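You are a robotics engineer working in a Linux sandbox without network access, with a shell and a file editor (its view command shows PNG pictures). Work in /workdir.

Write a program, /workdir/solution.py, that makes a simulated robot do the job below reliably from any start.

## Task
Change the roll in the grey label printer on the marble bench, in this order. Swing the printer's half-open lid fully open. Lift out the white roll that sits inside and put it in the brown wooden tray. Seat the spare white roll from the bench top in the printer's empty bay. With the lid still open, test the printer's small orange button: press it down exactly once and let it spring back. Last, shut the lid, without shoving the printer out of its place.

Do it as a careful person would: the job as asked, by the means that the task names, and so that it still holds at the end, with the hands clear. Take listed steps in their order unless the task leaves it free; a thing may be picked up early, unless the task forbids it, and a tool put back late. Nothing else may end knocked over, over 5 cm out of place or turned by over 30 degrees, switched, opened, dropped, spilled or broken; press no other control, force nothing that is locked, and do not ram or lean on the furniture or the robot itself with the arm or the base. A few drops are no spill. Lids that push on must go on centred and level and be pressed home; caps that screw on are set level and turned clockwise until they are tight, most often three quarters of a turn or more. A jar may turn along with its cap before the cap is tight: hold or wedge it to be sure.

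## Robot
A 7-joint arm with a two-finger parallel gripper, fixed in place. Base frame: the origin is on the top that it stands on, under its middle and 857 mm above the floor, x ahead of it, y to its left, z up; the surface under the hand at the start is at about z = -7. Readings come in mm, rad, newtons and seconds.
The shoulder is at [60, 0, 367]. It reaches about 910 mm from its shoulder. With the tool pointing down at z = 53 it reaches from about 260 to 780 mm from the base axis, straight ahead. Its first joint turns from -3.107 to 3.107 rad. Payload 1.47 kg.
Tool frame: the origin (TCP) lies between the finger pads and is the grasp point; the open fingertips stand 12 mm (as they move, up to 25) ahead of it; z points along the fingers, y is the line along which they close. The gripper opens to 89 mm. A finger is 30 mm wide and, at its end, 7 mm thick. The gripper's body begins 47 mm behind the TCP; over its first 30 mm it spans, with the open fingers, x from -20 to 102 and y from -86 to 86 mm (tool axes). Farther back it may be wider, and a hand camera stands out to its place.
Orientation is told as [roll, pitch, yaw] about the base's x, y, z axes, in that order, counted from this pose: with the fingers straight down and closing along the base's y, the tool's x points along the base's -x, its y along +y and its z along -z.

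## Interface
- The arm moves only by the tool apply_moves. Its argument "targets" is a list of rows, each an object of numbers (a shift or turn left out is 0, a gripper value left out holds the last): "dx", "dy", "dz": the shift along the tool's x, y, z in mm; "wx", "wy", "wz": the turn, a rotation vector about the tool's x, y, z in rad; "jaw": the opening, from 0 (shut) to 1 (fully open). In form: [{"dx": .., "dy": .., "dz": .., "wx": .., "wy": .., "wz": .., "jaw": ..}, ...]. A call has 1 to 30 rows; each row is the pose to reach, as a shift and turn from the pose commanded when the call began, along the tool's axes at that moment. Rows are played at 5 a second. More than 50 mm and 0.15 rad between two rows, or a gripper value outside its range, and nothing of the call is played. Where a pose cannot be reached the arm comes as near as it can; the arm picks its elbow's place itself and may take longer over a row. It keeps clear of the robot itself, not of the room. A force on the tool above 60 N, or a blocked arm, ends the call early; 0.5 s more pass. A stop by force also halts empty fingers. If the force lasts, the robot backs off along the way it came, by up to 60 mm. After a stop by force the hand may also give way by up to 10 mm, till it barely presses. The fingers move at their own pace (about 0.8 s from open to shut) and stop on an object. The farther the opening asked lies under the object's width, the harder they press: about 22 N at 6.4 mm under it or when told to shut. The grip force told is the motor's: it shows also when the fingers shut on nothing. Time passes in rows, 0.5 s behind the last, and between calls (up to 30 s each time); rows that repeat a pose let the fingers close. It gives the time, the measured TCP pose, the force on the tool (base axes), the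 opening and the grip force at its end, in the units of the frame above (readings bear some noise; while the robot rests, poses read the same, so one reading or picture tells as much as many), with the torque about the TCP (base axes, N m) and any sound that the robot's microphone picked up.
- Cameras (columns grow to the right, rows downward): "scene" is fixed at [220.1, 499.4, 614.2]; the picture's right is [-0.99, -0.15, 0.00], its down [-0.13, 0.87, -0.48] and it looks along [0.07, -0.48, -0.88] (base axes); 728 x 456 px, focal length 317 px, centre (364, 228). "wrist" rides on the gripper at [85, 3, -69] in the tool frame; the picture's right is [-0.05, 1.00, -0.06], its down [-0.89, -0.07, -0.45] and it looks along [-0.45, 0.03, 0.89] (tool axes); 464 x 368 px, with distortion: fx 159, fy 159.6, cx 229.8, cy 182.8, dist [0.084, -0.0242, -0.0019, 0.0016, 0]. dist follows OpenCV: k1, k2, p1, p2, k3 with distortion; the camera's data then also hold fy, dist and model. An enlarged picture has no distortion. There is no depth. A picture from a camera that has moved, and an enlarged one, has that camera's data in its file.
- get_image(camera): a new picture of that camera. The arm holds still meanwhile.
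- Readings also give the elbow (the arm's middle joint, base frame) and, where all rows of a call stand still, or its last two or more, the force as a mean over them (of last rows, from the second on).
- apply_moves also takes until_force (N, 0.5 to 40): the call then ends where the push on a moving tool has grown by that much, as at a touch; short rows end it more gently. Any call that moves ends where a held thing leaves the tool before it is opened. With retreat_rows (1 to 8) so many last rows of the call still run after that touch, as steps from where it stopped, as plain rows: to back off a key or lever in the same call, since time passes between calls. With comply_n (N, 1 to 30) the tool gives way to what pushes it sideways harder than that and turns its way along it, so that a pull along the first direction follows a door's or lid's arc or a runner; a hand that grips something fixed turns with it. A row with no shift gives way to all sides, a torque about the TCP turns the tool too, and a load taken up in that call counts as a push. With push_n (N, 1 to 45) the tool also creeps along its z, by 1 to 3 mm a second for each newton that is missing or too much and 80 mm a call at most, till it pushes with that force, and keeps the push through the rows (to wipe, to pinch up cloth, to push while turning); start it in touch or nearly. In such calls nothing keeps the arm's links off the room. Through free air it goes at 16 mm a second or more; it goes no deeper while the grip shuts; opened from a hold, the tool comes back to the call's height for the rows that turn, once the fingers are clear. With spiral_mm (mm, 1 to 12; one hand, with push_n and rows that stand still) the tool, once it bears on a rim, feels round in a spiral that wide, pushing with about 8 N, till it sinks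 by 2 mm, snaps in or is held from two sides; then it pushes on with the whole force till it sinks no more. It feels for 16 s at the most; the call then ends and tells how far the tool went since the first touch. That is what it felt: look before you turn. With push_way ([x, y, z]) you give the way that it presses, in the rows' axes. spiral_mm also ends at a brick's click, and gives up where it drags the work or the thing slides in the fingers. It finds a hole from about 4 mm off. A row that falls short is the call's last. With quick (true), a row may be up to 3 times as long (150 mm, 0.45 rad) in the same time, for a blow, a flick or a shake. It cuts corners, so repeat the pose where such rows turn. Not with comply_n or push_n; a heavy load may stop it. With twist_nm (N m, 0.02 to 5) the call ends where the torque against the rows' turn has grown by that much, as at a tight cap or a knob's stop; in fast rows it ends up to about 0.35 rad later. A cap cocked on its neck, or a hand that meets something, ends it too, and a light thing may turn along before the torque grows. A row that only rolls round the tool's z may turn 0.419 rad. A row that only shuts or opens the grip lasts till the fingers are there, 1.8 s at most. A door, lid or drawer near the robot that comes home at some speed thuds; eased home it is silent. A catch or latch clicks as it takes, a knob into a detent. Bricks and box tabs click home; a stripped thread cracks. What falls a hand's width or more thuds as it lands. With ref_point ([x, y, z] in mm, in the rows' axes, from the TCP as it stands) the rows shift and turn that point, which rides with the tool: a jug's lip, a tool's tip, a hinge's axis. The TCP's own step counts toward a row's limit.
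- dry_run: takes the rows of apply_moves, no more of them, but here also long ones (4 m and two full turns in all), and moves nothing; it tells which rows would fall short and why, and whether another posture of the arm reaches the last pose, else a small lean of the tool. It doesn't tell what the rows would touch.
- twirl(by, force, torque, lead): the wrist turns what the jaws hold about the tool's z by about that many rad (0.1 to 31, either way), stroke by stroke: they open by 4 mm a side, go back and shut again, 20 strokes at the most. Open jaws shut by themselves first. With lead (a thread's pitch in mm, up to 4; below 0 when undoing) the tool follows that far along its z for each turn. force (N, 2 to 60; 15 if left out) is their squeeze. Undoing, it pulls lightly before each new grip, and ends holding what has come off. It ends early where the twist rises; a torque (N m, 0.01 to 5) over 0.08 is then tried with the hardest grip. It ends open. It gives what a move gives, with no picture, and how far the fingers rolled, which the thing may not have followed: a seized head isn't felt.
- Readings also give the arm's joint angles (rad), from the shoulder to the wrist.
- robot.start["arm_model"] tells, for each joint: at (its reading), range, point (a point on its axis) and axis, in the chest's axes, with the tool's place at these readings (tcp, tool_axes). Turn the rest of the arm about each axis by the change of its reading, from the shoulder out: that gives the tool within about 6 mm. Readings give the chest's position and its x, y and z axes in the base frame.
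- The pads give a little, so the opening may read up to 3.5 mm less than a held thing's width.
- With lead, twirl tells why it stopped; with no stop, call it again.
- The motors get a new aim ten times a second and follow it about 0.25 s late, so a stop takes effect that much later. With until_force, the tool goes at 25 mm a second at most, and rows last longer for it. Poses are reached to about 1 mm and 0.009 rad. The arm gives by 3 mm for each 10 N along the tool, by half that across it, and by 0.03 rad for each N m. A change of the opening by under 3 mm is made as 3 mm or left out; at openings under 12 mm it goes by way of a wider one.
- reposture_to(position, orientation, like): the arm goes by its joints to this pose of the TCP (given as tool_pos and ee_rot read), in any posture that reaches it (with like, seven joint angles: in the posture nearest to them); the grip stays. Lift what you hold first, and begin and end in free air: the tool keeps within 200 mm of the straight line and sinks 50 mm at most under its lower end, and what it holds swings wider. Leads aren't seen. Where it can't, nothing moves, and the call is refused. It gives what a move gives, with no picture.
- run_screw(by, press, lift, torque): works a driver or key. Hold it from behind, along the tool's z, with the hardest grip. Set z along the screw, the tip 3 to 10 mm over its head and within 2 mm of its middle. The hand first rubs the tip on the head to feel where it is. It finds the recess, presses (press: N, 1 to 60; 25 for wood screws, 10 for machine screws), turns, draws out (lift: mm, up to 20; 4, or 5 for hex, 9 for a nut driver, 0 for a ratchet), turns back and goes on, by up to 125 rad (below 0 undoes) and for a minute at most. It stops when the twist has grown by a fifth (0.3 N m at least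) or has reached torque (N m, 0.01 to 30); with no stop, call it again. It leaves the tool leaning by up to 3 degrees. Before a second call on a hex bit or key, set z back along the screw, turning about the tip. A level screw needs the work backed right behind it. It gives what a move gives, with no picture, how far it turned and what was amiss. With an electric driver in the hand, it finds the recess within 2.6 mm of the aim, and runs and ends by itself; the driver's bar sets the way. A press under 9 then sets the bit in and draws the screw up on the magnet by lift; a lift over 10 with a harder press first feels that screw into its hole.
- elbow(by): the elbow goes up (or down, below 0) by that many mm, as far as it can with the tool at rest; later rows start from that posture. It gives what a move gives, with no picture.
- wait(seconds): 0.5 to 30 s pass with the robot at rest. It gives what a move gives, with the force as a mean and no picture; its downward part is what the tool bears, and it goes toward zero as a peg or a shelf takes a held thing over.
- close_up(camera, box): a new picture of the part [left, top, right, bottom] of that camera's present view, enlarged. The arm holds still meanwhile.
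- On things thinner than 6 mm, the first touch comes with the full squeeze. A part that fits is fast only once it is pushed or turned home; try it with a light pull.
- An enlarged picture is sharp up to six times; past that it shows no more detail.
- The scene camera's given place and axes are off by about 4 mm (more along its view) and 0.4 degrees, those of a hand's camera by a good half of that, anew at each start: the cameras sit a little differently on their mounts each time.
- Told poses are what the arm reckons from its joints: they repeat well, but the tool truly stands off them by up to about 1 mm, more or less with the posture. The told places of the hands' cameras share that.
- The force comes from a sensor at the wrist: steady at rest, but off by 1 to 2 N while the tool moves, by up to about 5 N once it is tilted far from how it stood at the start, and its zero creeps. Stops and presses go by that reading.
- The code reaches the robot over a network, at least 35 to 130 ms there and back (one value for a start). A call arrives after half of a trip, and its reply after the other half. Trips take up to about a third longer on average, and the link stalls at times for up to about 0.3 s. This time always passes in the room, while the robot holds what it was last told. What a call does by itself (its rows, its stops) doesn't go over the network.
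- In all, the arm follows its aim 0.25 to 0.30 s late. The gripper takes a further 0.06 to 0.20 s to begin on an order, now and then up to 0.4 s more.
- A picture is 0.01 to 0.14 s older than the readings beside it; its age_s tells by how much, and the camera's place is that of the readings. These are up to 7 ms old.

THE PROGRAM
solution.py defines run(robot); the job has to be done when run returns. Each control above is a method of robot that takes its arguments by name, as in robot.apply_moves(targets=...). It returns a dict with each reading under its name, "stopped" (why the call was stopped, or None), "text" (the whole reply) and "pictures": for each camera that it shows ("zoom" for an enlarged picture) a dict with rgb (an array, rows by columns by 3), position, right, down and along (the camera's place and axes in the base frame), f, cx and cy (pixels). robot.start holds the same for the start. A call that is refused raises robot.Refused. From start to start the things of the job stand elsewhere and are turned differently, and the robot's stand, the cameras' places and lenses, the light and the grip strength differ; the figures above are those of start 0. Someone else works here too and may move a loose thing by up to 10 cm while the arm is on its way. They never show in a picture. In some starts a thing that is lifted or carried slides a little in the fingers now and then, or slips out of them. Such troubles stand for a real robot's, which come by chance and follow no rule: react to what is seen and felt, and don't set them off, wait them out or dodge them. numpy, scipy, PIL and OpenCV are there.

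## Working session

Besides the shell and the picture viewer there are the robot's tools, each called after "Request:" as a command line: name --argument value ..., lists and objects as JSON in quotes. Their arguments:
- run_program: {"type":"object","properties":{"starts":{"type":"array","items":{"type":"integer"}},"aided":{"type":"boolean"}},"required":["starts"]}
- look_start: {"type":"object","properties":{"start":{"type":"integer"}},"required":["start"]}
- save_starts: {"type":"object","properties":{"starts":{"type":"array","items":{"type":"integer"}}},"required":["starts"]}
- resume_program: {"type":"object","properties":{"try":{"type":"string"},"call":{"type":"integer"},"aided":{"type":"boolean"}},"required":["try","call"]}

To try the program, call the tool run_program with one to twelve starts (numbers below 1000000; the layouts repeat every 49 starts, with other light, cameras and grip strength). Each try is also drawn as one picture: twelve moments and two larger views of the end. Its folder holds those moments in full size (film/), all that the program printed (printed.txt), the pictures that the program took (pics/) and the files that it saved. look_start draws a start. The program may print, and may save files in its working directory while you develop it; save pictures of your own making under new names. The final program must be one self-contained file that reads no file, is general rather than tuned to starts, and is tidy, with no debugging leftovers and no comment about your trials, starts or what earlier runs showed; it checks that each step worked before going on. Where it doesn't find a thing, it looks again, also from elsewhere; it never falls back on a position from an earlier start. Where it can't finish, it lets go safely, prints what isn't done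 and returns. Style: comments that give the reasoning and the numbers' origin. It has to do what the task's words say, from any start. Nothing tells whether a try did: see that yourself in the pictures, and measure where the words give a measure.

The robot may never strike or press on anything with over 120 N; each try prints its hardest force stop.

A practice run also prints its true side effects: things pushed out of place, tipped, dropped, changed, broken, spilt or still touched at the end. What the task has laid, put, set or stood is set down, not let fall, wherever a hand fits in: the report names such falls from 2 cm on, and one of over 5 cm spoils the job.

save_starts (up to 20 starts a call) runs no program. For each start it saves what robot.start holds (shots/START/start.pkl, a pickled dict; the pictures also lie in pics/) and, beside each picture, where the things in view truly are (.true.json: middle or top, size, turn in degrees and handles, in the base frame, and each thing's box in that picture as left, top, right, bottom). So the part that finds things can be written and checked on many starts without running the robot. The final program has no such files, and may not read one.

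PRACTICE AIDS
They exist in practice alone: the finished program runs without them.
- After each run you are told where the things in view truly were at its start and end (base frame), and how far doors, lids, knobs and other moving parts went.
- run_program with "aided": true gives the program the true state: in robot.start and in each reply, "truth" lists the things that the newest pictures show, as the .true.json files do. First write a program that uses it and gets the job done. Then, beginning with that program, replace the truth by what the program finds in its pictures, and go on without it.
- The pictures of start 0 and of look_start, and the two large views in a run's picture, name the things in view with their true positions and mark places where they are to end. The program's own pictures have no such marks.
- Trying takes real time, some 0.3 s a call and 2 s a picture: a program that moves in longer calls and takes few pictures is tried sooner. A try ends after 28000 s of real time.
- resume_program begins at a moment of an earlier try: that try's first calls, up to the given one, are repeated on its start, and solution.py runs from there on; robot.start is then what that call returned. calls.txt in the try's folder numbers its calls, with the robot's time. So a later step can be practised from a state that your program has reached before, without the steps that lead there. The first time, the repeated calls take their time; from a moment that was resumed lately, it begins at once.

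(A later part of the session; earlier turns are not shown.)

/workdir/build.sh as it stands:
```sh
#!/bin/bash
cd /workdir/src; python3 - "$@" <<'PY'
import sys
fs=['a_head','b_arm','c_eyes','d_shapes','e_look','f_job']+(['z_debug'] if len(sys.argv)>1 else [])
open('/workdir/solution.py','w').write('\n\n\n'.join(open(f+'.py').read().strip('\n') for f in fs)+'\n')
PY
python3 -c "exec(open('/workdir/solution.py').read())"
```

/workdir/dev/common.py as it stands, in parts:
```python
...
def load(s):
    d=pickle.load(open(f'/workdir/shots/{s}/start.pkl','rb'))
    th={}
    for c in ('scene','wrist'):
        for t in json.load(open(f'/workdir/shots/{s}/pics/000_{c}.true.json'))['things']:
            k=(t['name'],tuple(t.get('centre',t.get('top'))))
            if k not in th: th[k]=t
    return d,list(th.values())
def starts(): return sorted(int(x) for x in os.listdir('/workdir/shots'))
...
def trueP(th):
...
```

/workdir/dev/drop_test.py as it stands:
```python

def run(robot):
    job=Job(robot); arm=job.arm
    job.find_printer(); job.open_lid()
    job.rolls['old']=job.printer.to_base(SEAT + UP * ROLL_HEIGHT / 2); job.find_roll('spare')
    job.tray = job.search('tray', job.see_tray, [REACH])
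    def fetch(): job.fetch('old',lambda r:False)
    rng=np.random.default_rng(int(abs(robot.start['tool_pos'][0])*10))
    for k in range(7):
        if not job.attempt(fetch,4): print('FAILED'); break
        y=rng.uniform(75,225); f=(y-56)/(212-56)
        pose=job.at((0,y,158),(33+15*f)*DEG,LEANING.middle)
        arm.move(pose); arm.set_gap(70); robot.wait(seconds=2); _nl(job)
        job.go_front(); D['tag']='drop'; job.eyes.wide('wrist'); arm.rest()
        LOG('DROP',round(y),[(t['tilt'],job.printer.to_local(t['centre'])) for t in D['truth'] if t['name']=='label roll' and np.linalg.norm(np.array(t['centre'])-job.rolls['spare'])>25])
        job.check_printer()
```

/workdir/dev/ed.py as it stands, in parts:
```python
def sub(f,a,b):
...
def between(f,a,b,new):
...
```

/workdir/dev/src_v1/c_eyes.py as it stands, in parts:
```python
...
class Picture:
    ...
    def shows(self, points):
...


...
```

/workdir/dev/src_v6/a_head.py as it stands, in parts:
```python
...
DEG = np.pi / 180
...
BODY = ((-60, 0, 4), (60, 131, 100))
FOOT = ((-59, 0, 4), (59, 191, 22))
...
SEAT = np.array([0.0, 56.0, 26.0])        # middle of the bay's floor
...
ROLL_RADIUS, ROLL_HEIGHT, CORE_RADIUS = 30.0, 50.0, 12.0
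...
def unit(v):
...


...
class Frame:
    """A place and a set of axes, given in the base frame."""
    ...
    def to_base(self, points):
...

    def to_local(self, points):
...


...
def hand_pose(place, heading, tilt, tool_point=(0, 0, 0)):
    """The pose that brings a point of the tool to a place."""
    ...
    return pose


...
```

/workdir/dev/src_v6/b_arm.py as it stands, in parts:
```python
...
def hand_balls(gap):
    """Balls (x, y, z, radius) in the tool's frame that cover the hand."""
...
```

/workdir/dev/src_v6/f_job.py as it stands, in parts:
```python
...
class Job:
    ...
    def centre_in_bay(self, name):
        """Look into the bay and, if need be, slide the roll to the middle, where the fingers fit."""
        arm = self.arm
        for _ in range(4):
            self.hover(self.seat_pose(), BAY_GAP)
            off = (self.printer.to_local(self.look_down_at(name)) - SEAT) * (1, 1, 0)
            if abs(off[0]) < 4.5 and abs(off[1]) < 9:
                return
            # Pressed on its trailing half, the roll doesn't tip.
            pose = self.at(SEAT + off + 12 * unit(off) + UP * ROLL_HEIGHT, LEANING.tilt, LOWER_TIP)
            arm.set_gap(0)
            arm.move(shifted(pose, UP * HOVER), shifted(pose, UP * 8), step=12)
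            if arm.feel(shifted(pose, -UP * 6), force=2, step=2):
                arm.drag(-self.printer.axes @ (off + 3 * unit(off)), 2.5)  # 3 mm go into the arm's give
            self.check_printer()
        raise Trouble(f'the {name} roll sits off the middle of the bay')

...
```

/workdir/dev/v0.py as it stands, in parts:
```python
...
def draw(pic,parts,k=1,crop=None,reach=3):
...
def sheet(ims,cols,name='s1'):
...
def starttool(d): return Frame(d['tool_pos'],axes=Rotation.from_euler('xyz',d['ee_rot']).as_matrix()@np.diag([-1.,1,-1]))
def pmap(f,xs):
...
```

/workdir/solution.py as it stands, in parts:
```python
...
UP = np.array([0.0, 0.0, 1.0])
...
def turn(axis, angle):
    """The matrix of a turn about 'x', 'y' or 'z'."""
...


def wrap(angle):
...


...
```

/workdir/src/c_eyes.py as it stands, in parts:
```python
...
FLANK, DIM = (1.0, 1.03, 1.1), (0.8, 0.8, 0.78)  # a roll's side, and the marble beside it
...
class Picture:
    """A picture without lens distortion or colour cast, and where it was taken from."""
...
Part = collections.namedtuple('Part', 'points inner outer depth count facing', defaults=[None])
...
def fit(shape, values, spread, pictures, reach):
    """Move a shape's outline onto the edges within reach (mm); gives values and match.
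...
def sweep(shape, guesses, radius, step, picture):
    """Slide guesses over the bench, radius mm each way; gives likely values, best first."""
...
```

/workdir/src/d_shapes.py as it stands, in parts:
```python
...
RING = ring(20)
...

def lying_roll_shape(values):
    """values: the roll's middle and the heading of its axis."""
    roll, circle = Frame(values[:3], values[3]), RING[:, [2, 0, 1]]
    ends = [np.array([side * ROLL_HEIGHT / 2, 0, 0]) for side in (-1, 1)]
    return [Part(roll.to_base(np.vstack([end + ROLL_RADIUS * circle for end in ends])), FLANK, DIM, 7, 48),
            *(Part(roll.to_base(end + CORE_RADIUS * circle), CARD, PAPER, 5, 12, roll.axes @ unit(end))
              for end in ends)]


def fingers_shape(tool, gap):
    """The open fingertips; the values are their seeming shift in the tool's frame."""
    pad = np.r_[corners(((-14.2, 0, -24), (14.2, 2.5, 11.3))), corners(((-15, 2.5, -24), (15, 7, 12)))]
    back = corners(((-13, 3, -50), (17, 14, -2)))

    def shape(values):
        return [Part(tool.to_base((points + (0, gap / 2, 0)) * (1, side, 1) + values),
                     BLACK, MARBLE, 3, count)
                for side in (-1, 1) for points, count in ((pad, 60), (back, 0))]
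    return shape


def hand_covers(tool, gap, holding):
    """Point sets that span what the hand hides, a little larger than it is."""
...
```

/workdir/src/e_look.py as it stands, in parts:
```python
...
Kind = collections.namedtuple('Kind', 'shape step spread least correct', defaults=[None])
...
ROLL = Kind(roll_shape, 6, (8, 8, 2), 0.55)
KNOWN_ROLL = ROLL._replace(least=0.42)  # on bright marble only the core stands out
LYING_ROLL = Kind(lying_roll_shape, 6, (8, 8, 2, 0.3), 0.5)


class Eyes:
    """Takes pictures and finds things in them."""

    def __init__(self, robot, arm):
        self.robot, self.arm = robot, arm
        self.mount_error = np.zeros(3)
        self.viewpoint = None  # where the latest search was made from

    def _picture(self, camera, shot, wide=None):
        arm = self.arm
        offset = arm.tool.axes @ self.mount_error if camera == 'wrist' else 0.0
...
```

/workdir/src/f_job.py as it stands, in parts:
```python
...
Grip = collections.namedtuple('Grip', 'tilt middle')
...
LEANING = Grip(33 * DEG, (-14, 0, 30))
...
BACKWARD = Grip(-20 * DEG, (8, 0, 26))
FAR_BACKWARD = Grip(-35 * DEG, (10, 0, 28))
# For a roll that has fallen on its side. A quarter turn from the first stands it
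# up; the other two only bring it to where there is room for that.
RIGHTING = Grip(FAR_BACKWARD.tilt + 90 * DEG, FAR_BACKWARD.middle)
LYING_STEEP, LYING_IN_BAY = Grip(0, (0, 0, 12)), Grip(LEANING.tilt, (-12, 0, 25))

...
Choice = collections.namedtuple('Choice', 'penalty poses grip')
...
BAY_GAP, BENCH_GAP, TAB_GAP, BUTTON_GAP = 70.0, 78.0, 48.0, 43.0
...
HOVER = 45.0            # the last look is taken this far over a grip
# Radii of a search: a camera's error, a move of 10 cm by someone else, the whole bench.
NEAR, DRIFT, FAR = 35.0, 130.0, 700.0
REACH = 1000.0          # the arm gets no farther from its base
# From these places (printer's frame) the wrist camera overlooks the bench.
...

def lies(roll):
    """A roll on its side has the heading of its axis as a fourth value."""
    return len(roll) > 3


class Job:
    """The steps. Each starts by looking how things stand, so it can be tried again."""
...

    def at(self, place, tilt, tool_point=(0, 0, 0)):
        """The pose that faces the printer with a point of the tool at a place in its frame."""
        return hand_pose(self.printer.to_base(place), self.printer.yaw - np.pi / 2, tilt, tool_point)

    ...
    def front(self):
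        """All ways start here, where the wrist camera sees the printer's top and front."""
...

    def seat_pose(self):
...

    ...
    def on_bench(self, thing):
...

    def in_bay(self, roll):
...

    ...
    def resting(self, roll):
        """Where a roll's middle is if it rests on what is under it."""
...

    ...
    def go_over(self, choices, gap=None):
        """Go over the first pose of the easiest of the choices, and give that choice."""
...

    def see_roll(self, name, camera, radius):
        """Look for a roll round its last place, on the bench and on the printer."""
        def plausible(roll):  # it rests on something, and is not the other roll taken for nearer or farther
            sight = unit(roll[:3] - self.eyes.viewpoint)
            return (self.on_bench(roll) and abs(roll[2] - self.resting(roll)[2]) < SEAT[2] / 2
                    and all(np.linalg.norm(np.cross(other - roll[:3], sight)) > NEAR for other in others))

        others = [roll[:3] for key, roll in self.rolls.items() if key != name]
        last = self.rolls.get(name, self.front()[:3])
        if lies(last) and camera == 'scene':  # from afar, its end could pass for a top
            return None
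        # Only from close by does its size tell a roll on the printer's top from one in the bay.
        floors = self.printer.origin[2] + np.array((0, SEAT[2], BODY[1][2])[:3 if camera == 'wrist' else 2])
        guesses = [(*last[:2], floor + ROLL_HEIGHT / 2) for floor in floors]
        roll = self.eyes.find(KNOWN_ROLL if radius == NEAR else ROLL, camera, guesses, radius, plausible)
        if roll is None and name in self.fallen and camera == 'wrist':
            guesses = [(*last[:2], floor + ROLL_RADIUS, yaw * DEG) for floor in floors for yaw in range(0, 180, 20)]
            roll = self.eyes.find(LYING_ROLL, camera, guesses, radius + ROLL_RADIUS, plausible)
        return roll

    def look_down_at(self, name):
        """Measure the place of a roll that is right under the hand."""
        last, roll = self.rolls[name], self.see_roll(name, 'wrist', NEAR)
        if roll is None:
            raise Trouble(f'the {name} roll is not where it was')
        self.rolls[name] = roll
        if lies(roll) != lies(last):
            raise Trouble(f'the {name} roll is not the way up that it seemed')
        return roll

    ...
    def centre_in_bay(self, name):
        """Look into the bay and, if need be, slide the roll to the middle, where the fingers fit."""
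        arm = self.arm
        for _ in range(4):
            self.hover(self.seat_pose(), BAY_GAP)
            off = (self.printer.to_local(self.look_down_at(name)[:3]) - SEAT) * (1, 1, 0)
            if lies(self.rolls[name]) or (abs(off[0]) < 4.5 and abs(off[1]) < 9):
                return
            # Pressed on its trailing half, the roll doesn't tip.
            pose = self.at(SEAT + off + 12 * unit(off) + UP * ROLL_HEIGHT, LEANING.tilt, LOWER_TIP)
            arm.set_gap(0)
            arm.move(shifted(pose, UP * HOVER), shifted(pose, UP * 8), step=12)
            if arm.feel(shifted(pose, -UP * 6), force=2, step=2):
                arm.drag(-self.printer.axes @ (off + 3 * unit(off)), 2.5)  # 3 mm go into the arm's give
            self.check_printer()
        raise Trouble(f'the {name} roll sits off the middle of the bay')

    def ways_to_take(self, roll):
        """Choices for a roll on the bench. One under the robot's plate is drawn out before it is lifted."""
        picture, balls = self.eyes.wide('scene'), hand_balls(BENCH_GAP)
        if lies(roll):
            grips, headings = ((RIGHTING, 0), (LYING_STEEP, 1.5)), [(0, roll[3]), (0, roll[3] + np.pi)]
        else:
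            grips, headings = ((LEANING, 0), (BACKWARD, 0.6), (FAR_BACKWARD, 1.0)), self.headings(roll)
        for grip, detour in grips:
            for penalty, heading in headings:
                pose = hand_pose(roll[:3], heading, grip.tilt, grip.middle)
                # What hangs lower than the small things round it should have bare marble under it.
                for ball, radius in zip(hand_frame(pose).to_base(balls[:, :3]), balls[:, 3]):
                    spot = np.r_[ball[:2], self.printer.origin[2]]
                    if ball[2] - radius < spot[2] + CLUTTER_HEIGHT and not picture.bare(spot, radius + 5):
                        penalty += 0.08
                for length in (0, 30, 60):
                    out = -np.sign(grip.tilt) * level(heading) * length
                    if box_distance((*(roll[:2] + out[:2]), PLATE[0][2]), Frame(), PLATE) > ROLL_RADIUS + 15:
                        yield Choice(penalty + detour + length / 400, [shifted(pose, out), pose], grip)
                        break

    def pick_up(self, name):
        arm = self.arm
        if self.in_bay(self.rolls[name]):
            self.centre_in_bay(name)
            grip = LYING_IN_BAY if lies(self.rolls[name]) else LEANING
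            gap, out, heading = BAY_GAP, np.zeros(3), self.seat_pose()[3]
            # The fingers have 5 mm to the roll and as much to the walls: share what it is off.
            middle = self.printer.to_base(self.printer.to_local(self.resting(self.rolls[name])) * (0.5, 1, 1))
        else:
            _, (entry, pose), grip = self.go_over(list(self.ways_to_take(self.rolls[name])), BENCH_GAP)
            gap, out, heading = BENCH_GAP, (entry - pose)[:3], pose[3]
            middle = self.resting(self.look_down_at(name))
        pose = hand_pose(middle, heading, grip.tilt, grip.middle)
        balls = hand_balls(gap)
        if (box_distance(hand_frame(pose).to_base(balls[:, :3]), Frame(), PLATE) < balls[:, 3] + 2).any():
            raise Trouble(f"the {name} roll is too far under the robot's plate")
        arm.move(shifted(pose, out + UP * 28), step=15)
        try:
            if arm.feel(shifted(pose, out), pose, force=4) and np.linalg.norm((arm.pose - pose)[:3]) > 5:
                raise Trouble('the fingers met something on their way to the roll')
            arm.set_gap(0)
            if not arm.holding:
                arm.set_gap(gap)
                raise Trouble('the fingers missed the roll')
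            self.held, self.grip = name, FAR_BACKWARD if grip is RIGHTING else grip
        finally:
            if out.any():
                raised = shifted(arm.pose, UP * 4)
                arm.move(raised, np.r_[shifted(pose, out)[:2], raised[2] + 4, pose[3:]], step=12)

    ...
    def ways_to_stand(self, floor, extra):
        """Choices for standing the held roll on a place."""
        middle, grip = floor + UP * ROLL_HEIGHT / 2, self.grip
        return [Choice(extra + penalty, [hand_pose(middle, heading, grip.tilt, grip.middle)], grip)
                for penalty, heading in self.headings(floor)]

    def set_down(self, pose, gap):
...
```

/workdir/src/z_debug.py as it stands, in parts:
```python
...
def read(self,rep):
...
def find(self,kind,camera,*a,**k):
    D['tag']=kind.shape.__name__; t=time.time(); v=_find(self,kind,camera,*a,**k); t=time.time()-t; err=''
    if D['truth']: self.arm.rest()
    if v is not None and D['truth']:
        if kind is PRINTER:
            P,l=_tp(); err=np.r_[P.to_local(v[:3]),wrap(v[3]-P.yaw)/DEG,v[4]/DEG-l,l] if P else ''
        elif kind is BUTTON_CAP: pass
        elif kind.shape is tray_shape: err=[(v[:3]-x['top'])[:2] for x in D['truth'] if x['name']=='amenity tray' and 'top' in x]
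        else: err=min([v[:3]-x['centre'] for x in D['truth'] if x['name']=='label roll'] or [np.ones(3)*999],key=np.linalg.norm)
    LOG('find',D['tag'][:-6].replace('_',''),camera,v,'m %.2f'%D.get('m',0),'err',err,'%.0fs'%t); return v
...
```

View /workdir/pics/s1.png

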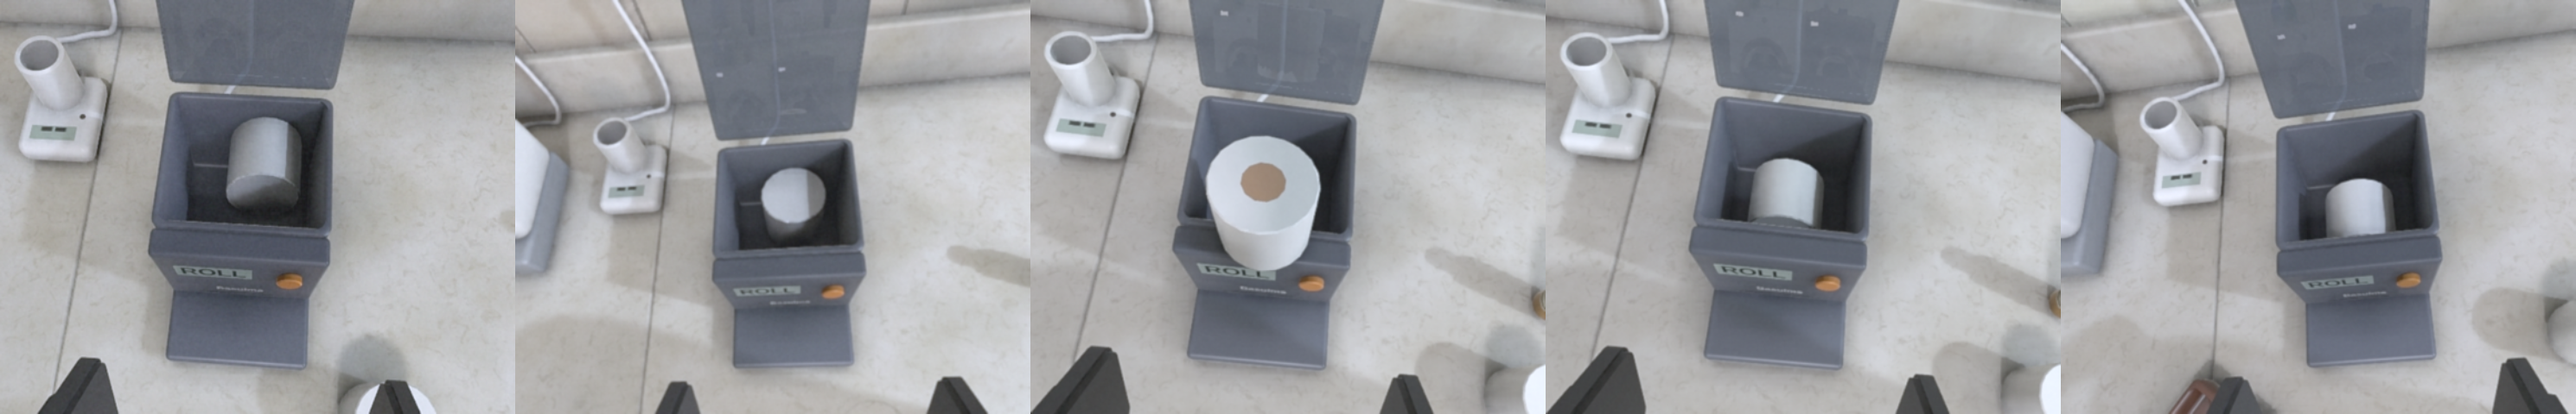

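```bash
cd /workdir/dev && python3 - <<'E'
from ed import *
between('d_shapes.py','def lying_roll_shape','def fingers_shape','''def lying_roll_shape(values):
    """values: the roll's middle and the heading of its axis."""
    rims = [ROLL_RADIUS * RING[:, [2, 0, 1]] + (end * ROLL_HEIGHT / 2, 0, 0) for end in (-1, 1)]
    return [Part(Frame(values[:3], values[3]).to_base(np.vstack(rims)), FLANK, DIM, 7, 48)]


''')
sub('f_job.py','''# For a roll that has fallen on its side. A quarter turn from the first stands it
# up; the other two only bring it to where there is room for that.
''','''# For a roll that has fallen on its side. A quarter turn from the first stands it
# up; the second only brings it to where there is room for that.
''')
sub('f_job.py','LYING_STEEP, LYING_IN_BAY = Grip(0, (0, 0, 12)), Grip(LEANING.tilt, (-12, 0, 25))','FROM_ABOVE = Grip(0, (0, 0, 12))')
sub('f_job.py','(LYING_STEEP, 1.5)','(FROM_ABOVE, 1.5)')
sub('f_job.py','''            if lies(self.rolls[name]) or (abs(off[0]) < 4.5 and abs(off[1]) < 9):
''','''            if abs(off[0]) < 4.5 and abs(off[1]) < 9:
''')
sub('f_job.py','self.printer.to_local(self.look_down_at(name)[:3]) - SEAT','self.printer.to_local(self.look_down_at(name)) - SEAT')
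between('f_job.py','    def pick_up(self, name):','        balls = hand_balls(gap)','''    def pick_up(self, name):
        arm = self.arm
        if self.in_bay(self.rolls[name]):
            grip, gap, out, heading = LEANING, BAY_GAP, np.zeros(3), self.seat_pose()[3]
            self.centre_in_bay(name)
            # The fingers have 5 mm to the roll and as much to the walls: share what it is off.
            roll = self.printer.to_base(self.printer.to_local(self.rolls[name]) * (0.5, 1, 1))
        else:
            _, (entry, pose), grip = self.go_over(list(self.ways_to_take(self.rolls[name])), BENCH_GAP)
            gap, out, heading = BENCH_GAP, (entry - pose)[:3], pose[3]
            roll = self.look_down_at(name)
        pose = hand_pose(self.resting(roll), heading, grip.tilt, grip.middle)
''')
between('f_job.py','    def see_roll(self','    def look_down_at','''    def see_roll(self, name, camera, radius):
        """Look for a roll round its last place, on the bench and on the printer."""
        def plausible(roll):  # it rests on something, and is not the other roll taken for nearer or farther
            sight = unit(roll[:3] - self.eyes.viewpoint)
            return (self.on_bench(roll) and abs(roll[2] - self.resting(roll)[2]) < SEAT[2] / 2
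                    and all(np.linalg.norm(np.cross(other - roll[:3], sight)) > NEAR for other in others))

        def in_the_open(roll):  # with no core to go by, the white things beside the printer look like it
            return plausible(roll) and self.room.to_local(roll[:3])[1] > BODY[1][1]

        others = [roll[:3] for key, roll in self.rolls.items() if key != name]
        last, bench = self.rolls.get(name, self.front()[:3]), self.printer.origin[2]
        if lies(last) and camera == 'scene':  # from afar, its end could pass for a top
            return None
        # Only from close by does its size tell a roll on the printer's top from one in the bay.
        floors = (0, SEAT[2], BODY[1][2]) if camera == 'wrist' else (0, SEAT[2])
        guesses = [(*last[:2], bench + floor + ROLL_HEIGHT / 2) for floor in floors]
        roll = self.eyes.find(KNOWN_ROLL if radius == NEAR else ROLL, camera, guesses, radius, plausible)
        if roll is None and name in self.fallen and camera == 'wrist':
            guesses = [(*last[:2], bench + floor + ROLL_RADIUS, heading * DEG)
                       for floor in (0, FOOT[1][2]) for heading in range(0, 180, 20)]
            roll = self.eyes.find(LYING_ROLL, camera, guesses, radius + ROLL_RADIUS, in_the_open)
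        return roll

''')
E
cat > w4.py <<'E'
from q1 import *
def best(p,c,P,radius,rolls):
    k=LYING_ROLL; j=Job.__new__(Job); j.printer=j.room=P; j.tray=None
    ok=lambda v: j.on_bench(v) and abs(v[2]-j.resting(v)[2])<13 and P.to_local(v[:3])[1]>131 and all(np.linalg.norm(np.cross(o-v[:3],unit(v[:3]-p.camera.origin)))>35 for o in rolls)
    g=[(*c[:2],P.origin[2]+h+30,y) for h in (0,22) for y in np.arange(0,180,20)*DEG]
    L=list(filter(ok,sweep(k.shape,g,radius,k.step,p)))[:16]
    F=[fit(k.shape,v,k.spread,[p],1.6*k.step) for v in L]; F=[f for f in F if ok(f[0])]
    return max(F,key=lambda f:f[1]) if F else (np.zeros(4),0)
def work(s):
    d,_=load(s); th=load(s%49)[1]; o,yaw,_=trueP(th); P=Frame(o,yaw)
    p=Picture(d['pictures']['wrist'],0,hand_covers(starttool(d),89,False))
    v,m=best(p,P.to_base((0,250,0)),P,600,[np.array(t['centre']) for t in th if t['name']=='label roll'])
    return m,f"{s} {m:.2f} {P.to_local(v[:3]).round()}",draw(p,lying_roll_shape(v),4,200) if m else None
R=sorted(pmap(work,starts()[:78]),key=lambda r:-r[0])
for r in R[:8]: print(r[1])
sheet([r[2] for r in R[:8]],8)
E
time python3 w4.py
```

```text
72 0.68 [572. 145.  30.]
8 0.64 [561. 150.  30.]
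51 0.63 [579. 152.  30.]
25 0.60 [560. 159.  30.]
83 0.59 [-286.  469.   30.]
36 0.59 [-488.  233.   30.]
32 0.58 [569. 154.  30.]
52 0.56 [-472.  238.   30.]
real	2m6.670s
user	4m8.729s
sys	0m0.595s
```

View /workdir/pics/s1.png

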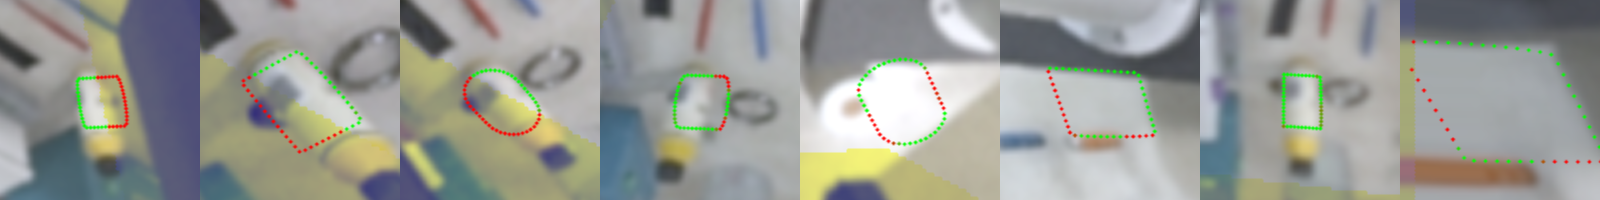

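```bash
cd /workdir/dev && python3 - <<'E'
from ed import *
sub('e_look.py','(8, 8, 2, 0.3), 0.5)\n','''(8, 8, 2, 0.3), 0.7)
KNOWN_LYING_ROLL = LYING_ROLL._replace(least=0.5)  # the hand shades it
''')
sub('f_job.py','''            roll = self.eyes.find(LYING_ROLL, camera, guesses, radius + ROLL_RADIUS, in_the_open)
''','''            kind = KNOWN_LYING_ROLL if radius == NEAR else LYING_ROLL
            roll = self.eyes.find(kind, camera, guesses, 1.7 * min(radius, DRIFT), in_the_open)  # it rolls on
''')
E
sed -i 's/rng.uniform(75,225)/rng.choice([rng.uniform(132,160),rng.uniform(190,218)],p=[.25,.75])/; s/range(7)/range(4)/; s/job.attempt(fetch,4)/job.attempt(fetch,5)/' drop_test.py; echo "    else: job.attempt(job.remove_roll)" >> drop_test.py; cd ..;  bash build.sh debug; cat dev/drop_test.py >> solution.py
```

```text
(no output)
```

Request:
run_program --starts '[148,151,155]' --aided true

```text
start 148: the program ran to its end; ended at 164 s after 158 calls; force stops 0; side effects: label roll tipped; label roll is still touched; picture: runs/042_start148/film.png
truly, at the start (base frame, mm): label printer lid middle [544.0, -353.0, 139.0], turned to 37.2 degrees (shut 0.0, open 105.0); label roll middle [543.0, -338.0, 48.0], turned -177.0 degrees; amenity tray top [884.0, 5.0, 3.0], turned -170.0 degrees; label roll middle [416.0, -174.0, 22.0], turned -155.0 degrees; print button middle [504.0, -262.0, 72.0], slid to -0.0 (shut 0.0, open 3.0)
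truly, at the end (base frame, mm): label printer lid middle [547.0, -417.0, 153.0], turned to 105.0 degrees (shut 0.0, open 105.0); label roll middle [521.0, -119.0, 50.0], turned -77.0 degrees; amenity tray top [884.0, 5.0, 3.0], turned -170.0 degrees; label roll middle [416.0, -174.0, 22.0], turned -155.0 degrees; print button middle [504.0, -263.0, 72.0], slid to -0.0 (shut 0.0, open 3.0); label printer middle [541.0, -300.0, 47.0], turned -177.0 degrees; spares drawer middle [417.0, -18.0, -182.0], slid to 0.0 (shut 0.0, open 336.0); wrapped jasmine soap middle [236.0, -217.0, 6.0], turned -152.0 degrees; amenity tray middle [884.0, 5.0, 9.0], turned -170.0 degrees; toothbrush middle [909.0, -196.0, 5.0], turned 176.0 degrees; toothbrush charger middle [744.0, -436.0, 28.0], turned -177.0 degrees; toothbrush middle [948.0, -137.0, 5.0], turned -176.0 degrees; comb middle [943.0, -250.0, 0.0], turned 179.0 degrees; mini shampoo bottle middle [188.0, -339.0, 39.0], turned 162.0 degrees
truly, parts that move: label printer lid turns from 0 (shut) to 105 (open) degrees: 37.2 at the start, 37.2 to 105 on the way, 105 at the end; print button slides from 0 (shut) to 3 (open) mm: -0 at the start, -0 to -0 on the way, -0 at the end; spares drawer slides from 0 (shut) to 336 (open) mm: 0 at the start, 0 to 0 on the way, 0 at the end; steriliser box start button slides from 0 (shut) to 3 (open) mm: -0 at the start, -0 to -0 on the way, -0 at the end; steriliser box lid turns from 0 (shut) to 105 (open) degrees: -0 at the start, -0 to -0 on the way, -0 at the end
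fetch: a pose was out of reach
fetch: a pose was out of reach
fetch: a pose was out of reach
fetch: a pose was out of reach
fetch: a pose was out of reach
FAILED

start 151: the program ran to its end; ended at 541 s after 622 calls; force stops 0; side effects: label roll tipped; label roll was dropped, not set down; picture: runs/042_start151/film.png
truly, at the start (base frame, mm): label printer lid middle [588.0, 59.0, 139.0], turned to 47.6 degrees (shut 0.0, open 105.0); label roll middle [573.0, 76.0, 42.0], turned -137.0 degrees; amenity tray top [448.0, 510.0, -3.0], turned 93.0 degrees; label roll middle [292.0, 352.0, 16.0], turned -94.0 degrees; print button middle [493.0, 108.0, 66.0], slid to -0.0 (shut 0.0, open 3.0)
truly, at the end (base frame, mm): label printer lid middle [627.0, 19.0, 146.0], turned to 104.8 degrees (shut 0.0, open 105.0); label roll middle [447.0, 246.0, 16.0], turned 163.0 degrees; amenity tray top [448.0, 510.0, -3.0], turned 93.0 degrees; label roll middle [292.0, 352.0, 16.0], turned -94.0 degrees; print button middle [495.0, 107.0, 66.0], slid to -0.0 (shut 0.0, open 3.0); amenity tray middle [448.0, 510.0, 3.0], turned 93.0 degrees; label printer middle [547.0, 104.0, 41.0], turned -137.0 degrees; toothbrush middle [749.0, 491.0, -1.0], turned -136.0 degrees; toothbrush middle [780.0, 458.0, -1.0], turned -137.0 degrees
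truly, parts that move: label printer lid turns from 0 (shut) to 105 (open) degrees: 47.6 at the start, 47.6 to 105 on the way, 104.8 at the end; print button slides from 0 (shut) to 3 (open) mm: -0 at the start, -0 to -0 on the way, -0 at the end; spares drawer slides from 0 (shut) to 336 (open) mm: 0 at the start, 0 to 0 on the way, 0 at the end; steriliser box start button slides from 0 (shut) to 3 (open) mm: -0 at the start, -0 to -0 on the way, -0 at the end; steriliser box lid turns from 0 (shut) to 105 (open) degrees: -0 at the start, -0 to -0 on the way, -0 at the end
fetch: the old roll is not in sight
fetch: the old roll is not in sight
fetch: the old roll is not in sight
fetch: the old roll is not in sight
fetch: the old roll is not in sight
FAILED

start 155: the program ran to its end; ended at 901 s after 921 calls; force stops 0; side effects: label roll tipped; label roll was dropped, not set down; picture: runs/042_start155/film.png
truly, at the start (base frame, mm): label printer lid middle [588.0, 22.0, 148.0], turned to 53.1 degrees (shut 0.0, open 105.0); label roll middle [571.0, 42.0, 48.0], turned -139.0 degrees; amenity tray top [590.0, 513.0, 2.0], turned -160.0 degrees; label roll middle [345.0, 34.0, 22.0], turned 131.0 degrees; print button middle [492.0, 77.0, 72.0], slid to -0.0 (shut 0.0, open 3.0); label printer middle [545.0, 72.0, 47.0], turned -139.0 degrees; wrapped jasmine soap middle [204.0, -74.0, 5.0], turned -145.0 degrees; label printer plug middle [741.0, -139.0, 167.0], turned -139.0 degrees; label printer cord middle [684.0, -62.0, 43.0]
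truly, at the end (base frame, mm): label printer lid middle [622.0, -18.0, 152.0], turned to 104.9 degrees (shut 0.0, open 105.0); label roll middle [501.0, 358.0, 27.0], turned -102.0 degrees; amenity tray top [591.0, 514.0, 2.0], turned -160.0 degrees; print button middle [494.0, 77.0, 72.0], slid to -0.0 (shut 0.0, open 3.0); amenity tray middle [591.0, 514.0, 9.0], turned -160.0 degrees; toothbrush middle [766.0, 449.0, 5.0], turned -138.0 degrees; label printer middle [546.0, 71.0, 47.0], turned -140.0 degrees; toothbrush middle [795.0, 415.0, 5.0], turned -140.0 degrees; spares drawer middle [274.0, 216.0, -183.0], slid to 0.0 (shut 0.0, open 336.0); battery drawer middle [682.0, 570.0, -183.0], slid to 0.0 (shut 0.0, open 336.0); comb middle [843.0, 380.0, -1.0], turned -141.0 degrees; steriliser box start button middle [835.0, 272.0, 31.0], slid to -0.0 (shut 0.0, open 3.0); toothbrush charger middle [789.0, 88.0, 27.0], turned -139.0 degrees
truly, parts that move: label printer lid turns from 0 (shut) to 105 (open) degrees: 53.1 at the start, 53.1 to 104.9 on the way, 104.9 at the end; print button slides from 0 (shut) to 3 (open) mm: -0 at the start, -0 to -0 on the way, -0 at the end; spares drawer slides from 0 (shut) to 336 (open) mm: 0 at the start, 0 to 0 on the way, 0 at the end; steriliser box start button slides from 0 (shut) to 3 (open) mm: -0 at the start, -0 to -0 on the way, -0 at the end; steriliser box lid turns from 0 (shut) to 105 (open) degrees: -0 at the start, -0 to -0 on the way, -0 at the end; battery drawer slides from 0 (shut) to 336 (open) mm: 0 at the start, 0 to 0 on the way, 0 at the end
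fetch: stopped in row 6: the held thing left the tool; the commanded pose is now the measured one
remove_roll: the fingers met something on their way to the roll
remove_roll: the fingers met something on their way to the roll
remove_roll: the fingers met something on their way to the roll
remove_roll: the fingers met something on their way to the roll
remove_roll: the fingers met something on their way to the roll
remove_roll: the fingers met something on their way to the roll
remove_roll: the fingers met something on their way to the roll
remove_roll: the fingers met something on their way to the roll
remove_roll: the fingers met something on their way to the roll
remove_roll: the fingers met something on their way to the roll
```

```bash
cd /workdir && bash build.sh; n=$(ls runs | tail -1 | cut -c1-3); for d in runs/${n}_*; do echo $d; grep -h "DROP\|TROUBLE\|lyingroll wrist \[" $d/log.txt | sed 's/wrist \[[^]]*\]//' | cut -c1-110; done
```

```text
runs/042_start148
 83.3 DROP 191 [(90, array([  7.6, 269.5,  30.3]))]
 95.5 find lyingroll  m 0.64 err [-3.7  1.7  0.4] 2s
107.1 find lyingroll  m 0.53 err [ 1.6  0.2 -3.1] 2s
143.8 find lyingroll  m 0.84 err [ 0.7  0.2 -0.8] 2s
154.7 find lyingroll  m 0.59 err [-0.1  0.6 -0.8] 2s
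160.8 TROUBLE a pose was out of reach [ 12.3 281.5  56.1] [-0.   1.6 -0.3  0.3 -0.   2.1  2.7]
161.8 TROUBLE a pose was out of reach [ 13.4 281.7  57.8] [-0.   1.6 -0.3  0.4 -0.   2.1  2.7]
162.5 TROUBLE a pose was out of reach [ 13.9 282.2  59.4] [-0.   1.6 -0.3  0.4 -0.   2.1  2.7]
163.3 TROUBLE a pose was out of reach [ 14.3 282.3  60. ] [-0.   1.6 -0.3  0.4 -0.   2.1  2.7]
164.1 TROUBLE a pose was out of reach [ 15.  283.3  60.9] [-0.   1.6 -0.3  0.4 -0.   2.1  2.7]
runs/042_start151
 88.5 DROP 146 [(180, array([ 23.1, 268.5,  26. ]))]
177.6 TROUBLE the old roll is not in sight [129.9 340.2 300.2] [ 0.9  0.3 -0.2  1.7  0.1  1.1  1.5]
268.8 TROUBLE the old roll is not in sight [130.5 340.6 299.4] [ 0.9  0.3 -0.2  1.7  0.1  1.1  1.5]
359.0 TROUBLE the old roll is not in sight [131.1 339.7 299.7] [ 0.9  0.3 -0.2  1.7  0.1  1.1  1.5]
450.0 TROUBLE the old roll is not in sight [130.3 340.4 300. ] [ 0.9  0.3 -0.2  1.7  0.1  1.1  1.5]
541.3 TROUBLE the old roll is not in sight [130.5 340.4 299.1] [ 0.8  0.3 -0.1  1.7  0.1  1.1  1.5]
runs/042_start155
 84.4 DROP 191 [(90, array([-16.2, 256.6,  30.3]))]
 97.5 find lyingroll  m 0.88 err [-1.4  1.1 -6.2] 2s
107.2 find lyingroll  m 0.62 err [ 1.9 -4.6 -0.5] 3s
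168.1 DROP 216 [(22, array([ -2.2, 226.6,  33. ]))]
193.1 TROUBLE stopped in row 6: the held thing left the tool; the commanded pose is now the measured one [ -2.
230.5 DROP 212 [(90, array([ 38.7, 270.9,  30.1]))]
243.8 find lyingroll  m 0.65 err [ 0.8  0.2 -1.8] 2s
254.4 find lyingroll  m 0.61 err [-0.6 -5.3 -1.6] 2s
314.8 DROP 200 [(90, array([149.7, 345. ,  29.1]))]
366.9 find lyingroll  m 0.79 err [ 0.3 -0.8 -0.4] 3s
381.2 find lyingroll  m 0.84 err [-0.2 -1.  -0.8] 2s
384.2 TROUBLE the fingers met something on their way to the roll [132.8 366.4  45.7] [ 1.3  0.8 -0.3  2.  -1.5
422.3 find lyingroll  m 0.80 err [ 0.7 -0.9 -0.4] 2s
436.4 find lyingroll  m 0.82 err [-0.2 -1.  -0.7] 2s
439.5 TROUBLE the fingers met something on their way to the roll [131.5 366.3  45.6] [ 1.2  0.8 -0.3  2.  -1.5
477.6 find lyingroll  m 0.79 err [ 0.8 -0.5 -1.1] 3s
491.7 find lyingroll  m 0.83 err [-0.  -0.9 -1.3] 3s
494.7 TROUBLE the fingers met something on their way to the roll [131.8 365.7  45.5] [ 1.2  0.8 -0.3  2.  -1.5
534.7 find lyingroll  m 0.80 err [ 0.5 -0.6 -1. ] 2s
549.2 find lyingroll  m 0.85 err [-0.1 -1.1 -1.4] 3s
552.4 TROUBLE the fingers met something on their way to the roll [132.3 366.1  45.1] [ 1.2  0.8 -0.3  2.  -1.6
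590.3 find lyingroll  m 0.79 err [ 0.7 -0.8 -1.2] 2s
605.5 find lyingroll  m 0.82 err [-0.1 -1.  -1.5] 3s
609.3 TROUBLE the fingers met something on their way to the roll [131.6 367.4  45.3] [ 1.2  0.8 -0.2  2.  -1.6
648.4 find lyingroll  m 0.80 err [ 0.7 -0.8 -1.3] 3s
663.5 find lyingroll  m 0.84 err [-0.1 -0.7 -1.4] 2s
666.5 TROUBLE the fingers met something on their way to the roll [131.3 366.6  45.4] [ 1.2  0.8 -0.3  2.  -1.5
705.7 find lyingroll  m 0.79 err [ 0.8 -0.6 -1.1] 2s
720.7 find lyingroll  m 0.83 err [-0.2 -1.1 -1.1] 3s
723.8 TROUBLE the fingers met something on their way to the roll [131.5 366.3  45.5] [ 1.2  0.8 -0.3  2.  -1.6
763.9 find lyingroll  m 0.79 err [ 0.7 -0.6 -1.1] 2s
779.9 find lyingroll  m 0.83 err [-0.1 -0.7 -1.6] 2s
783.1 TROUBLE the fingers met something on their way to the roll [132.1 367.2  45. ] [ 1.2  0.8 -0.2  2.  -1.6
821.9 find lyingroll  m 0.79 err [ 0.7 -0.5 -1.1] 2s
839.5 find lyingroll  m 0.83 err [-0.1 -0.9 -1.3] 3s
842.5 TROUBLE the fingers met something on their way to the roll [131.8 366.8  45.5] [ 1.3  0.8 -0.3  2.  -1.5
882.0 find lyingroll  m 0.80 err [ 0.8 -0.7 -1.1] 2s
897.3 find lyingroll  m 0.85 err [-0.1 -1.  -1.3] 3s
901.1 TROUBLE the fingers met something on their way to the roll [132.5 366.5  45.2] [ 1.2  0.8 -0.3  2.  -1.5
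```

```bash
cd /workdir && grep "over\|>>\|DEVI" runs/042_start148/log.txt | cut -c1-210 | head -8; grep -A12 "DROP 146" runs/042_start151/log.txt | cut -c1-60 | tail -11
```

```text
 76.5    >> ['heard: thud']
102.6    over [array([ 538.3, -124.3,   39.4,  181.3,    0. ]), array([ 538.3, -124.3,   39.4,  181.3,    0. ])] [ 0.   0.5 -0.2  2.1  0.2  0.5  2.7]
127.1    over [array([ 494.6, -127.7,   33.7,  -76.4,    0. ])] [-0.1  0.4 -0.1  2.3  0.1  0.4  0.9]
150.2    over [array([ 522.6, -121.1,   34. ,  193.5,   55. ]), array([ 522.6, -121.1,   34. ,  193.5,   55. ])] [ 0.1  1.3 -0.3  1.  -0.   1.9  2.7]
160.8    >> ['out of reach, approached as far as the arm can: row 2 (row 2: the arm is stretched; short by 8.0 mm and 0.0 rad)']
161.8    >> ['out of reach, approached as far as the arm can: row 1 (row 1: the arm is stretched; short by 18.0 mm and 0.0 rad)']
162.5    >> ['out of reach, approached as far as the arm can: row 1 (row 1: the arm is stretched; short by 18.0 mm and 0.0 rad)']
163.3    >> ['out of reach, approached as far as the arm can: row 1 (row 1: the arm is stretched; short by 19.0 mm and 0.0 rad)']
 97.3 find roll scene None m 0.85 err  2s
 99.6 find roll wrist None m 0.09 err  2s
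102.1 find lyingroll wrist None m 0.13 err  2s
104.5 find roll scene None m 0.06 err  2s
107.1 find roll wrist None m 0.01 err  2s
110.2 find lyingroll wrist None m 0.55 err  3s
112.9 find roll scene None m 0.18 err  2s
115.7 find roll wrist None m 0.16 err  2s
118.9 find lyingroll wrist None m 0.63 err  3s
125.2 find roll scene None m 0.12 err  2s
127.5 find roll wrist None m 0.19 err  2s
```

```bash
cd /workdir/dev && python3 - <<'E'
from ed import *
between('d_shapes.py','def lying_roll_shape','def fingers_shape','''def toppled_roll_shape(pitch, values):
    """A roll on its side or upside down, where no core shows. values: its middle and a heading."""
    roll = Frame(values[:3], axes=turn('z', values[3]) @ turn('y', pitch))
    rims = np.vstack([ROLL_RADIUS * RING + UP * end * ROLL_HEIGHT / 2 for end in (-1, 1)])
    return [Part(roll.to_base(rims), FLANK, DIM, 7, 48)]


''')
between('e_look.py','LYING_ROLL = Kind','\n\nclass Eyes','''LYING_ROLL = Kind(functools.partial(toppled_roll_shape, np.pi / 2), 6, (8, 8, 2, 0.3), 0.7)
KNOWN_LYING_ROLL = LYING_ROLL._replace(least=0.5)  # the hand shades it
UPTURNED_ROLL = Kind(functools.partial(toppled_roll_shape, np.pi), 6, (8, 8, 2, 0), 0.7)
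''')
sub('z_debug.py',"D['tag']=kind.shape.__name__;","D['tag']=getattr(kind.shape,'__name__',None) or ('upturned_shape' if kind is UPTURNED_ROLL else 'lyingroll_shape');")
between('f_job.py','''        roll = self.eyes.find(KNOWN_ROLL if''','    def look_down_at','''        roll = self.eyes.find(KNOWN_ROLL if radius == NEAR else ROLL, camera, guesses, radius, plausible)
        if name in self.fallen and camera == 'wrist':
            for kind, turns in ((KNOWN_LYING_ROLL if radius == NEAR else LYING_ROLL, range(0, 180, 20)),
                                (UPTURNED_ROLL, [0])):
                if roll is None:
                    guesses = [(*last[:2], bench + floor + ROLL_RADIUS - 2, self.facing() + angle * DEG)
                               for floor in (0, FOOT[1][2]) for angle in turns]
                    roll = self.eyes.find(kind, camera, guesses, min(2 * radius, ROLLED), in_the_open)
        return roll

''')
sub('f_job.py','''# Radii of a search: a camera's error, a move of 10 cm by someone else, the whole bench.
NEAR, DRIFT, FAR = 35.0, 130.0, 700.0
''','''# Radii of a search: a camera's error, a move of 10 cm by someone else, a fall, the whole bench.
NEAR, DRIFT, ROLLED, FAR = 35.0, 130.0, 220.0, 700.0
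''')
sub('f_job.py','''    def at(self, place''','''    def facing(self):
        """The heading of a hand that faces the printer."""
        return self.printer.yaw - np.pi / 2

    def at(self, place''')
sub('f_job.py','self.printer.to_base(place), self.printer.yaw - np.pi / 2, tilt','self.printer.to_base(place), self.facing(), tilt')
between('f_job.py','''        if lies(roll):
            grips''','                # What hangs','''        if toppled(roll):
            askew = wrap(2 * (roll[3] - self.facing())) / 2
            headings = [(0, self.facing() + askew), (0.3, self.facing() + askew + np.pi)]
            grips = [(RIGHTING, 2 * abs(askew), headings[:1]), (FROM_ABOVE, 0.7, headings)]
        else:
            headings = self.headings(roll)
            grips = [(LEANING, 0, headings), (BACKWARD, 0.6, headings), (FAR_BACKWARD, 1.0, headings)]
        for grip, detour, headings in grips:
            for penalty, heading in headings:
                pose = hand_pose(roll[:3], heading, grip.tilt, grip.middle)
''')
sub('f_job.py','''        return [Choice(extra + penalty, [hand_pose(middle, heading, grip.tilt, grip.middle)], grip)
                for penalty, heading in self.headings(floor)]
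''','''        headings = [(0, self.facing())] if grip is FROM_ABOVE else self.headings(floor)
        return [Choice(extra + penalty, [hand_pose(middle, heading, grip.tilt, grip.middle)], grip)
                for penalty, heading in headings]
''')
sub('f_job.py','''def lies(roll):
    """A roll on its side has the heading of its axis as a fourth value."""''','''def lies(roll):
    """A roll that is not upright has a fourth value: the heading to grip it with."""''')
sub('f_job.py','        for _ in range(4):\n            if not self.arm.holding','        for _ in range(5):\n            if not self.arm.holding')
f='/workdir/src/f_job.py'; s=open(f).read(); import re; s=re.sub(r'\blies\(','toppled(',s); open(f,'w').write(s)
E
cd ..;  bash build.sh debug; cat dev/drop_test.py >> solution.py
```

```text
(no output)
```

Request:
run_program --starts '[148,151,155]' --aided true

```text
start 148: the program ran to its end; ended at 701 s after 842 calls; force stops 0; side effects: label roll tipped; label roll was dropped, not set down; picture: runs/043_start148/film.png
truly, at the start (base frame, mm): label printer lid middle [544.0, -353.0, 139.0], turned to 37.2 degrees (shut 0.0, open 105.0); label roll middle [543.0, -338.0, 48.0], turned -177.0 degrees; amenity tray top [884.0, 5.0, 3.0], turned -170.0 degrees; label roll middle [416.0, -174.0, 22.0], turned -155.0 degrees; print button middle [504.0, -262.0, 72.0], slid to -0.0 (shut 0.0, open 3.0)
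truly, at the end (base frame, mm): label printer lid middle [547.0, -416.0, 153.0], turned to 105.0 degrees (shut 0.0, open 105.0); label roll middle [434.0, -98.0, 27.0], turned -12.0 degrees; amenity tray top [884.0, 5.0, 3.0], turned -170.0 degrees; label roll middle [416.0, -174.0, 22.0], turned -155.0 degrees; print button middle [503.0, -263.0, 72.0], slid to -0.0 (shut 0.0, open 3.0); amenity tray middle [884.0, 5.0, 9.0], turned -170.0 degrees; label printer middle [541.0, -299.0, 47.0], turned -177.0 degrees; toothbrush middle [909.0, -196.0, 5.0], turned 176.0 degrees; toothbrush middle [948.0, -137.0, 5.0], turned -176.0 degrees
truly, parts that move: label printer lid turns from 0 (shut) to 105 (open) degrees: 37.2 at the start, 37.2 to 105 on the way, 105 at the end; print button slides from 0 (shut) to 3 (open) mm: -0 at the start, -0 to -0 on the way, -0 at the end; spares drawer slides from 0 (shut) to 336 (open) mm: 0 at the start, 0 to 0 on the way, 0 at the end; steriliser box start button slides from 0 (shut) to 3 (open) mm: -0 at the start, -0 to -0 on the way, -0 at the end; steriliser box lid turns from 0 (shut) to 105 (open) degrees: -0 at the start, -0 to -0 on the way, -0 at the end
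fetch: the old roll is not the way up that it seemed
fetch: the old roll is not in sight
fetch: the old roll is not in sight
fetch: the old roll is not in sight
fetch: the old roll is not in sight
fetch: the old roll is not in sight
FAILED

start 151: the program ran to its end; ended at 660 s after 736 calls; force stops 0; side effects: label roll tipped; label roll was dropped, not set down; picture: runs/043_start151/film.png
truly, at the start (base frame, mm): label printer lid middle [588.0, 59.0, 139.0], turned to 47.6 degrees (shut 0.0, open 105.0); label roll middle [573.0, 76.0, 42.0], turned -137.0 degrees; amenity tray top [448.0, 510.0, -3.0], turned 93.0 degrees; label roll middle [292.0, 352.0, 16.0], turned -94.0 degrees; print button middle [493.0, 108.0, 66.0], slid to -0.0 (shut 0.0, open 3.0)
truly, at the end (base frame, mm): label printer lid middle [626.0, 19.0, 146.0], turned to 104.9 degrees (shut 0.0, open 105.0); label roll middle [684.0, 430.0, 20.0], turned 52.0 degrees; amenity tray top [448.0, 510.0, -3.0], turned 93.0 degrees; label roll middle [292.0, 352.0, 16.0], turned -94.0 degrees; print button middle [494.0, 107.0, 66.0], slid to -0.0 (shut 0.0, open 3.0); amenity tray middle [448.0, 510.0, 3.0], turned 93.0 degrees; label printer middle [547.0, 104.0, 41.0], turned -137.0 degrees; toothbrush middle [780.0, 458.0, -1.0], turned -137.0 degrees; toothbrush middle [765.0, 510.0, -1.0], turned -137.0 degrees
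truly, parts that move: label printer lid turns from 0 (shut) to 105 (open) degrees: 47.6 at the start, 47.6 to 105 on the way, 104.9 at the end; print button slides from 0 (shut) to 3 (open) mm: -0 at the start, -0 to -0 on the way, -0 at the end; spares drawer slides from 0 (shut) to 336 (open) mm: 0 at the start, 0 to 0 on the way, 0 at the end; steriliser box start button slides from 0 (shut) to 3 (open) mm: -0 at the start, -0 to -0 on the way, -0 at the end; steriliser box lid turns from 0 (shut) to 105 (open) degrees: -0 at the start, -0 to -0 on the way, -0 at the end
fetch: the old roll is not in sight
fetch: the old roll is not in sight
fetch: the old roll is not in sight
fetch: the old roll is not in sight
fetch: the old roll is not in sight
FAILED

start 155: the program ran to its end; ended at 331 s after 336 calls; force stops 0; side effects: label roll tipped; label roll was dropped, not set down; picture: runs/043_start155/film.png
truly, at the start (base frame, mm): label printer lid middle [588.0, 22.0, 148.0], turned to 53.1 degrees (shut 0.0, open 105.0); label roll middle [571.0, 42.0, 48.0], turned -139.0 degrees; amenity tray top [590.0, 513.0, 2.0], turned -160.0 degrees; label roll middle [345.0, 34.0, 22.0], turned 131.0 degrees; print button middle [492.0, 77.0, 72.0], slid to -0.0 (shut 0.0, open 3.0); label printer middle [545.0, 72.0, 47.0], turned -139.0 degrees; wrapped jasmine soap middle [204.0, -74.0, 5.0], turned -145.0 degrees; label printer plug middle [741.0, -139.0, 167.0], turned -139.0 degrees; label printer cord middle [684.0, -62.0, 43.0]
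truly, at the end (base frame, mm): label printer lid middle [621.0, -17.0, 152.0], turned to 104.7 degrees (shut 0.0, open 105.0); label roll middle [398.0, 185.0, 27.0], turned -120.0 degrees; amenity tray top [590.0, 513.0, 2.0], turned -160.0 degrees; label roll middle [345.0, 34.0, 22.0], turned 131.0 degrees; label printer middle [546.0, 72.0, 47.0], turned -140.0 degrees; spares drawer middle [274.0, 216.0, -183.0], slid to 0.0 (shut 0.0, open 336.0); wrapped jasmine soap middle [204.0, -74.0, 5.0], turned -145.0 degrees; amenity tray middle [590.0, 513.0, 9.0], turned -160.0 degrees; mini shampoo bottle middle [242.0, -190.0, 39.0], turned -130.0 degrees; toothbrush charger middle [789.0, 88.0, 27.0], turned -139.0 degrees; rechargeable battery middle [194.0, -180.0, 21.0], turned -139.0 degrees; steriliser box start button middle [835.0, 272.0, 31.0], slid to -0.0 (shut 0.0, open 3.0)
truly, parts that move: label printer lid turns from 0 (shut) to 105 (open) degrees: 53.1 at the start, 53.1 to 104.7 on the way, 104.7 at the end; print button slides from 0 (shut) to 3 (open) mm: -0 at the start, -0 to -0 on the way, -0 at the end; spares drawer slides from 0 (shut) to 336 (open) mm: 0 at the start, 0 to 0 on the way, 0 at the end; steriliser box start button slides from 0 (shut) to 3 (open) mm: -0 at the start, -0 to -0 on the way, -0 at the end; steriliser box lid turns from 0 (shut) to 105 (open) degrees: -0 at the start, -0 to -0 on the way, -0 at the end
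fetch: stopped in row 4: the held thing left the tool; the commanded pose is now the measured one
fetch: the old roll is not where it was
fetch: the old roll is not where it was
fetch: the old roll is not where it was
fetch: the old roll is not where it was
fetch: the old roll is not where it was
FAILED
```

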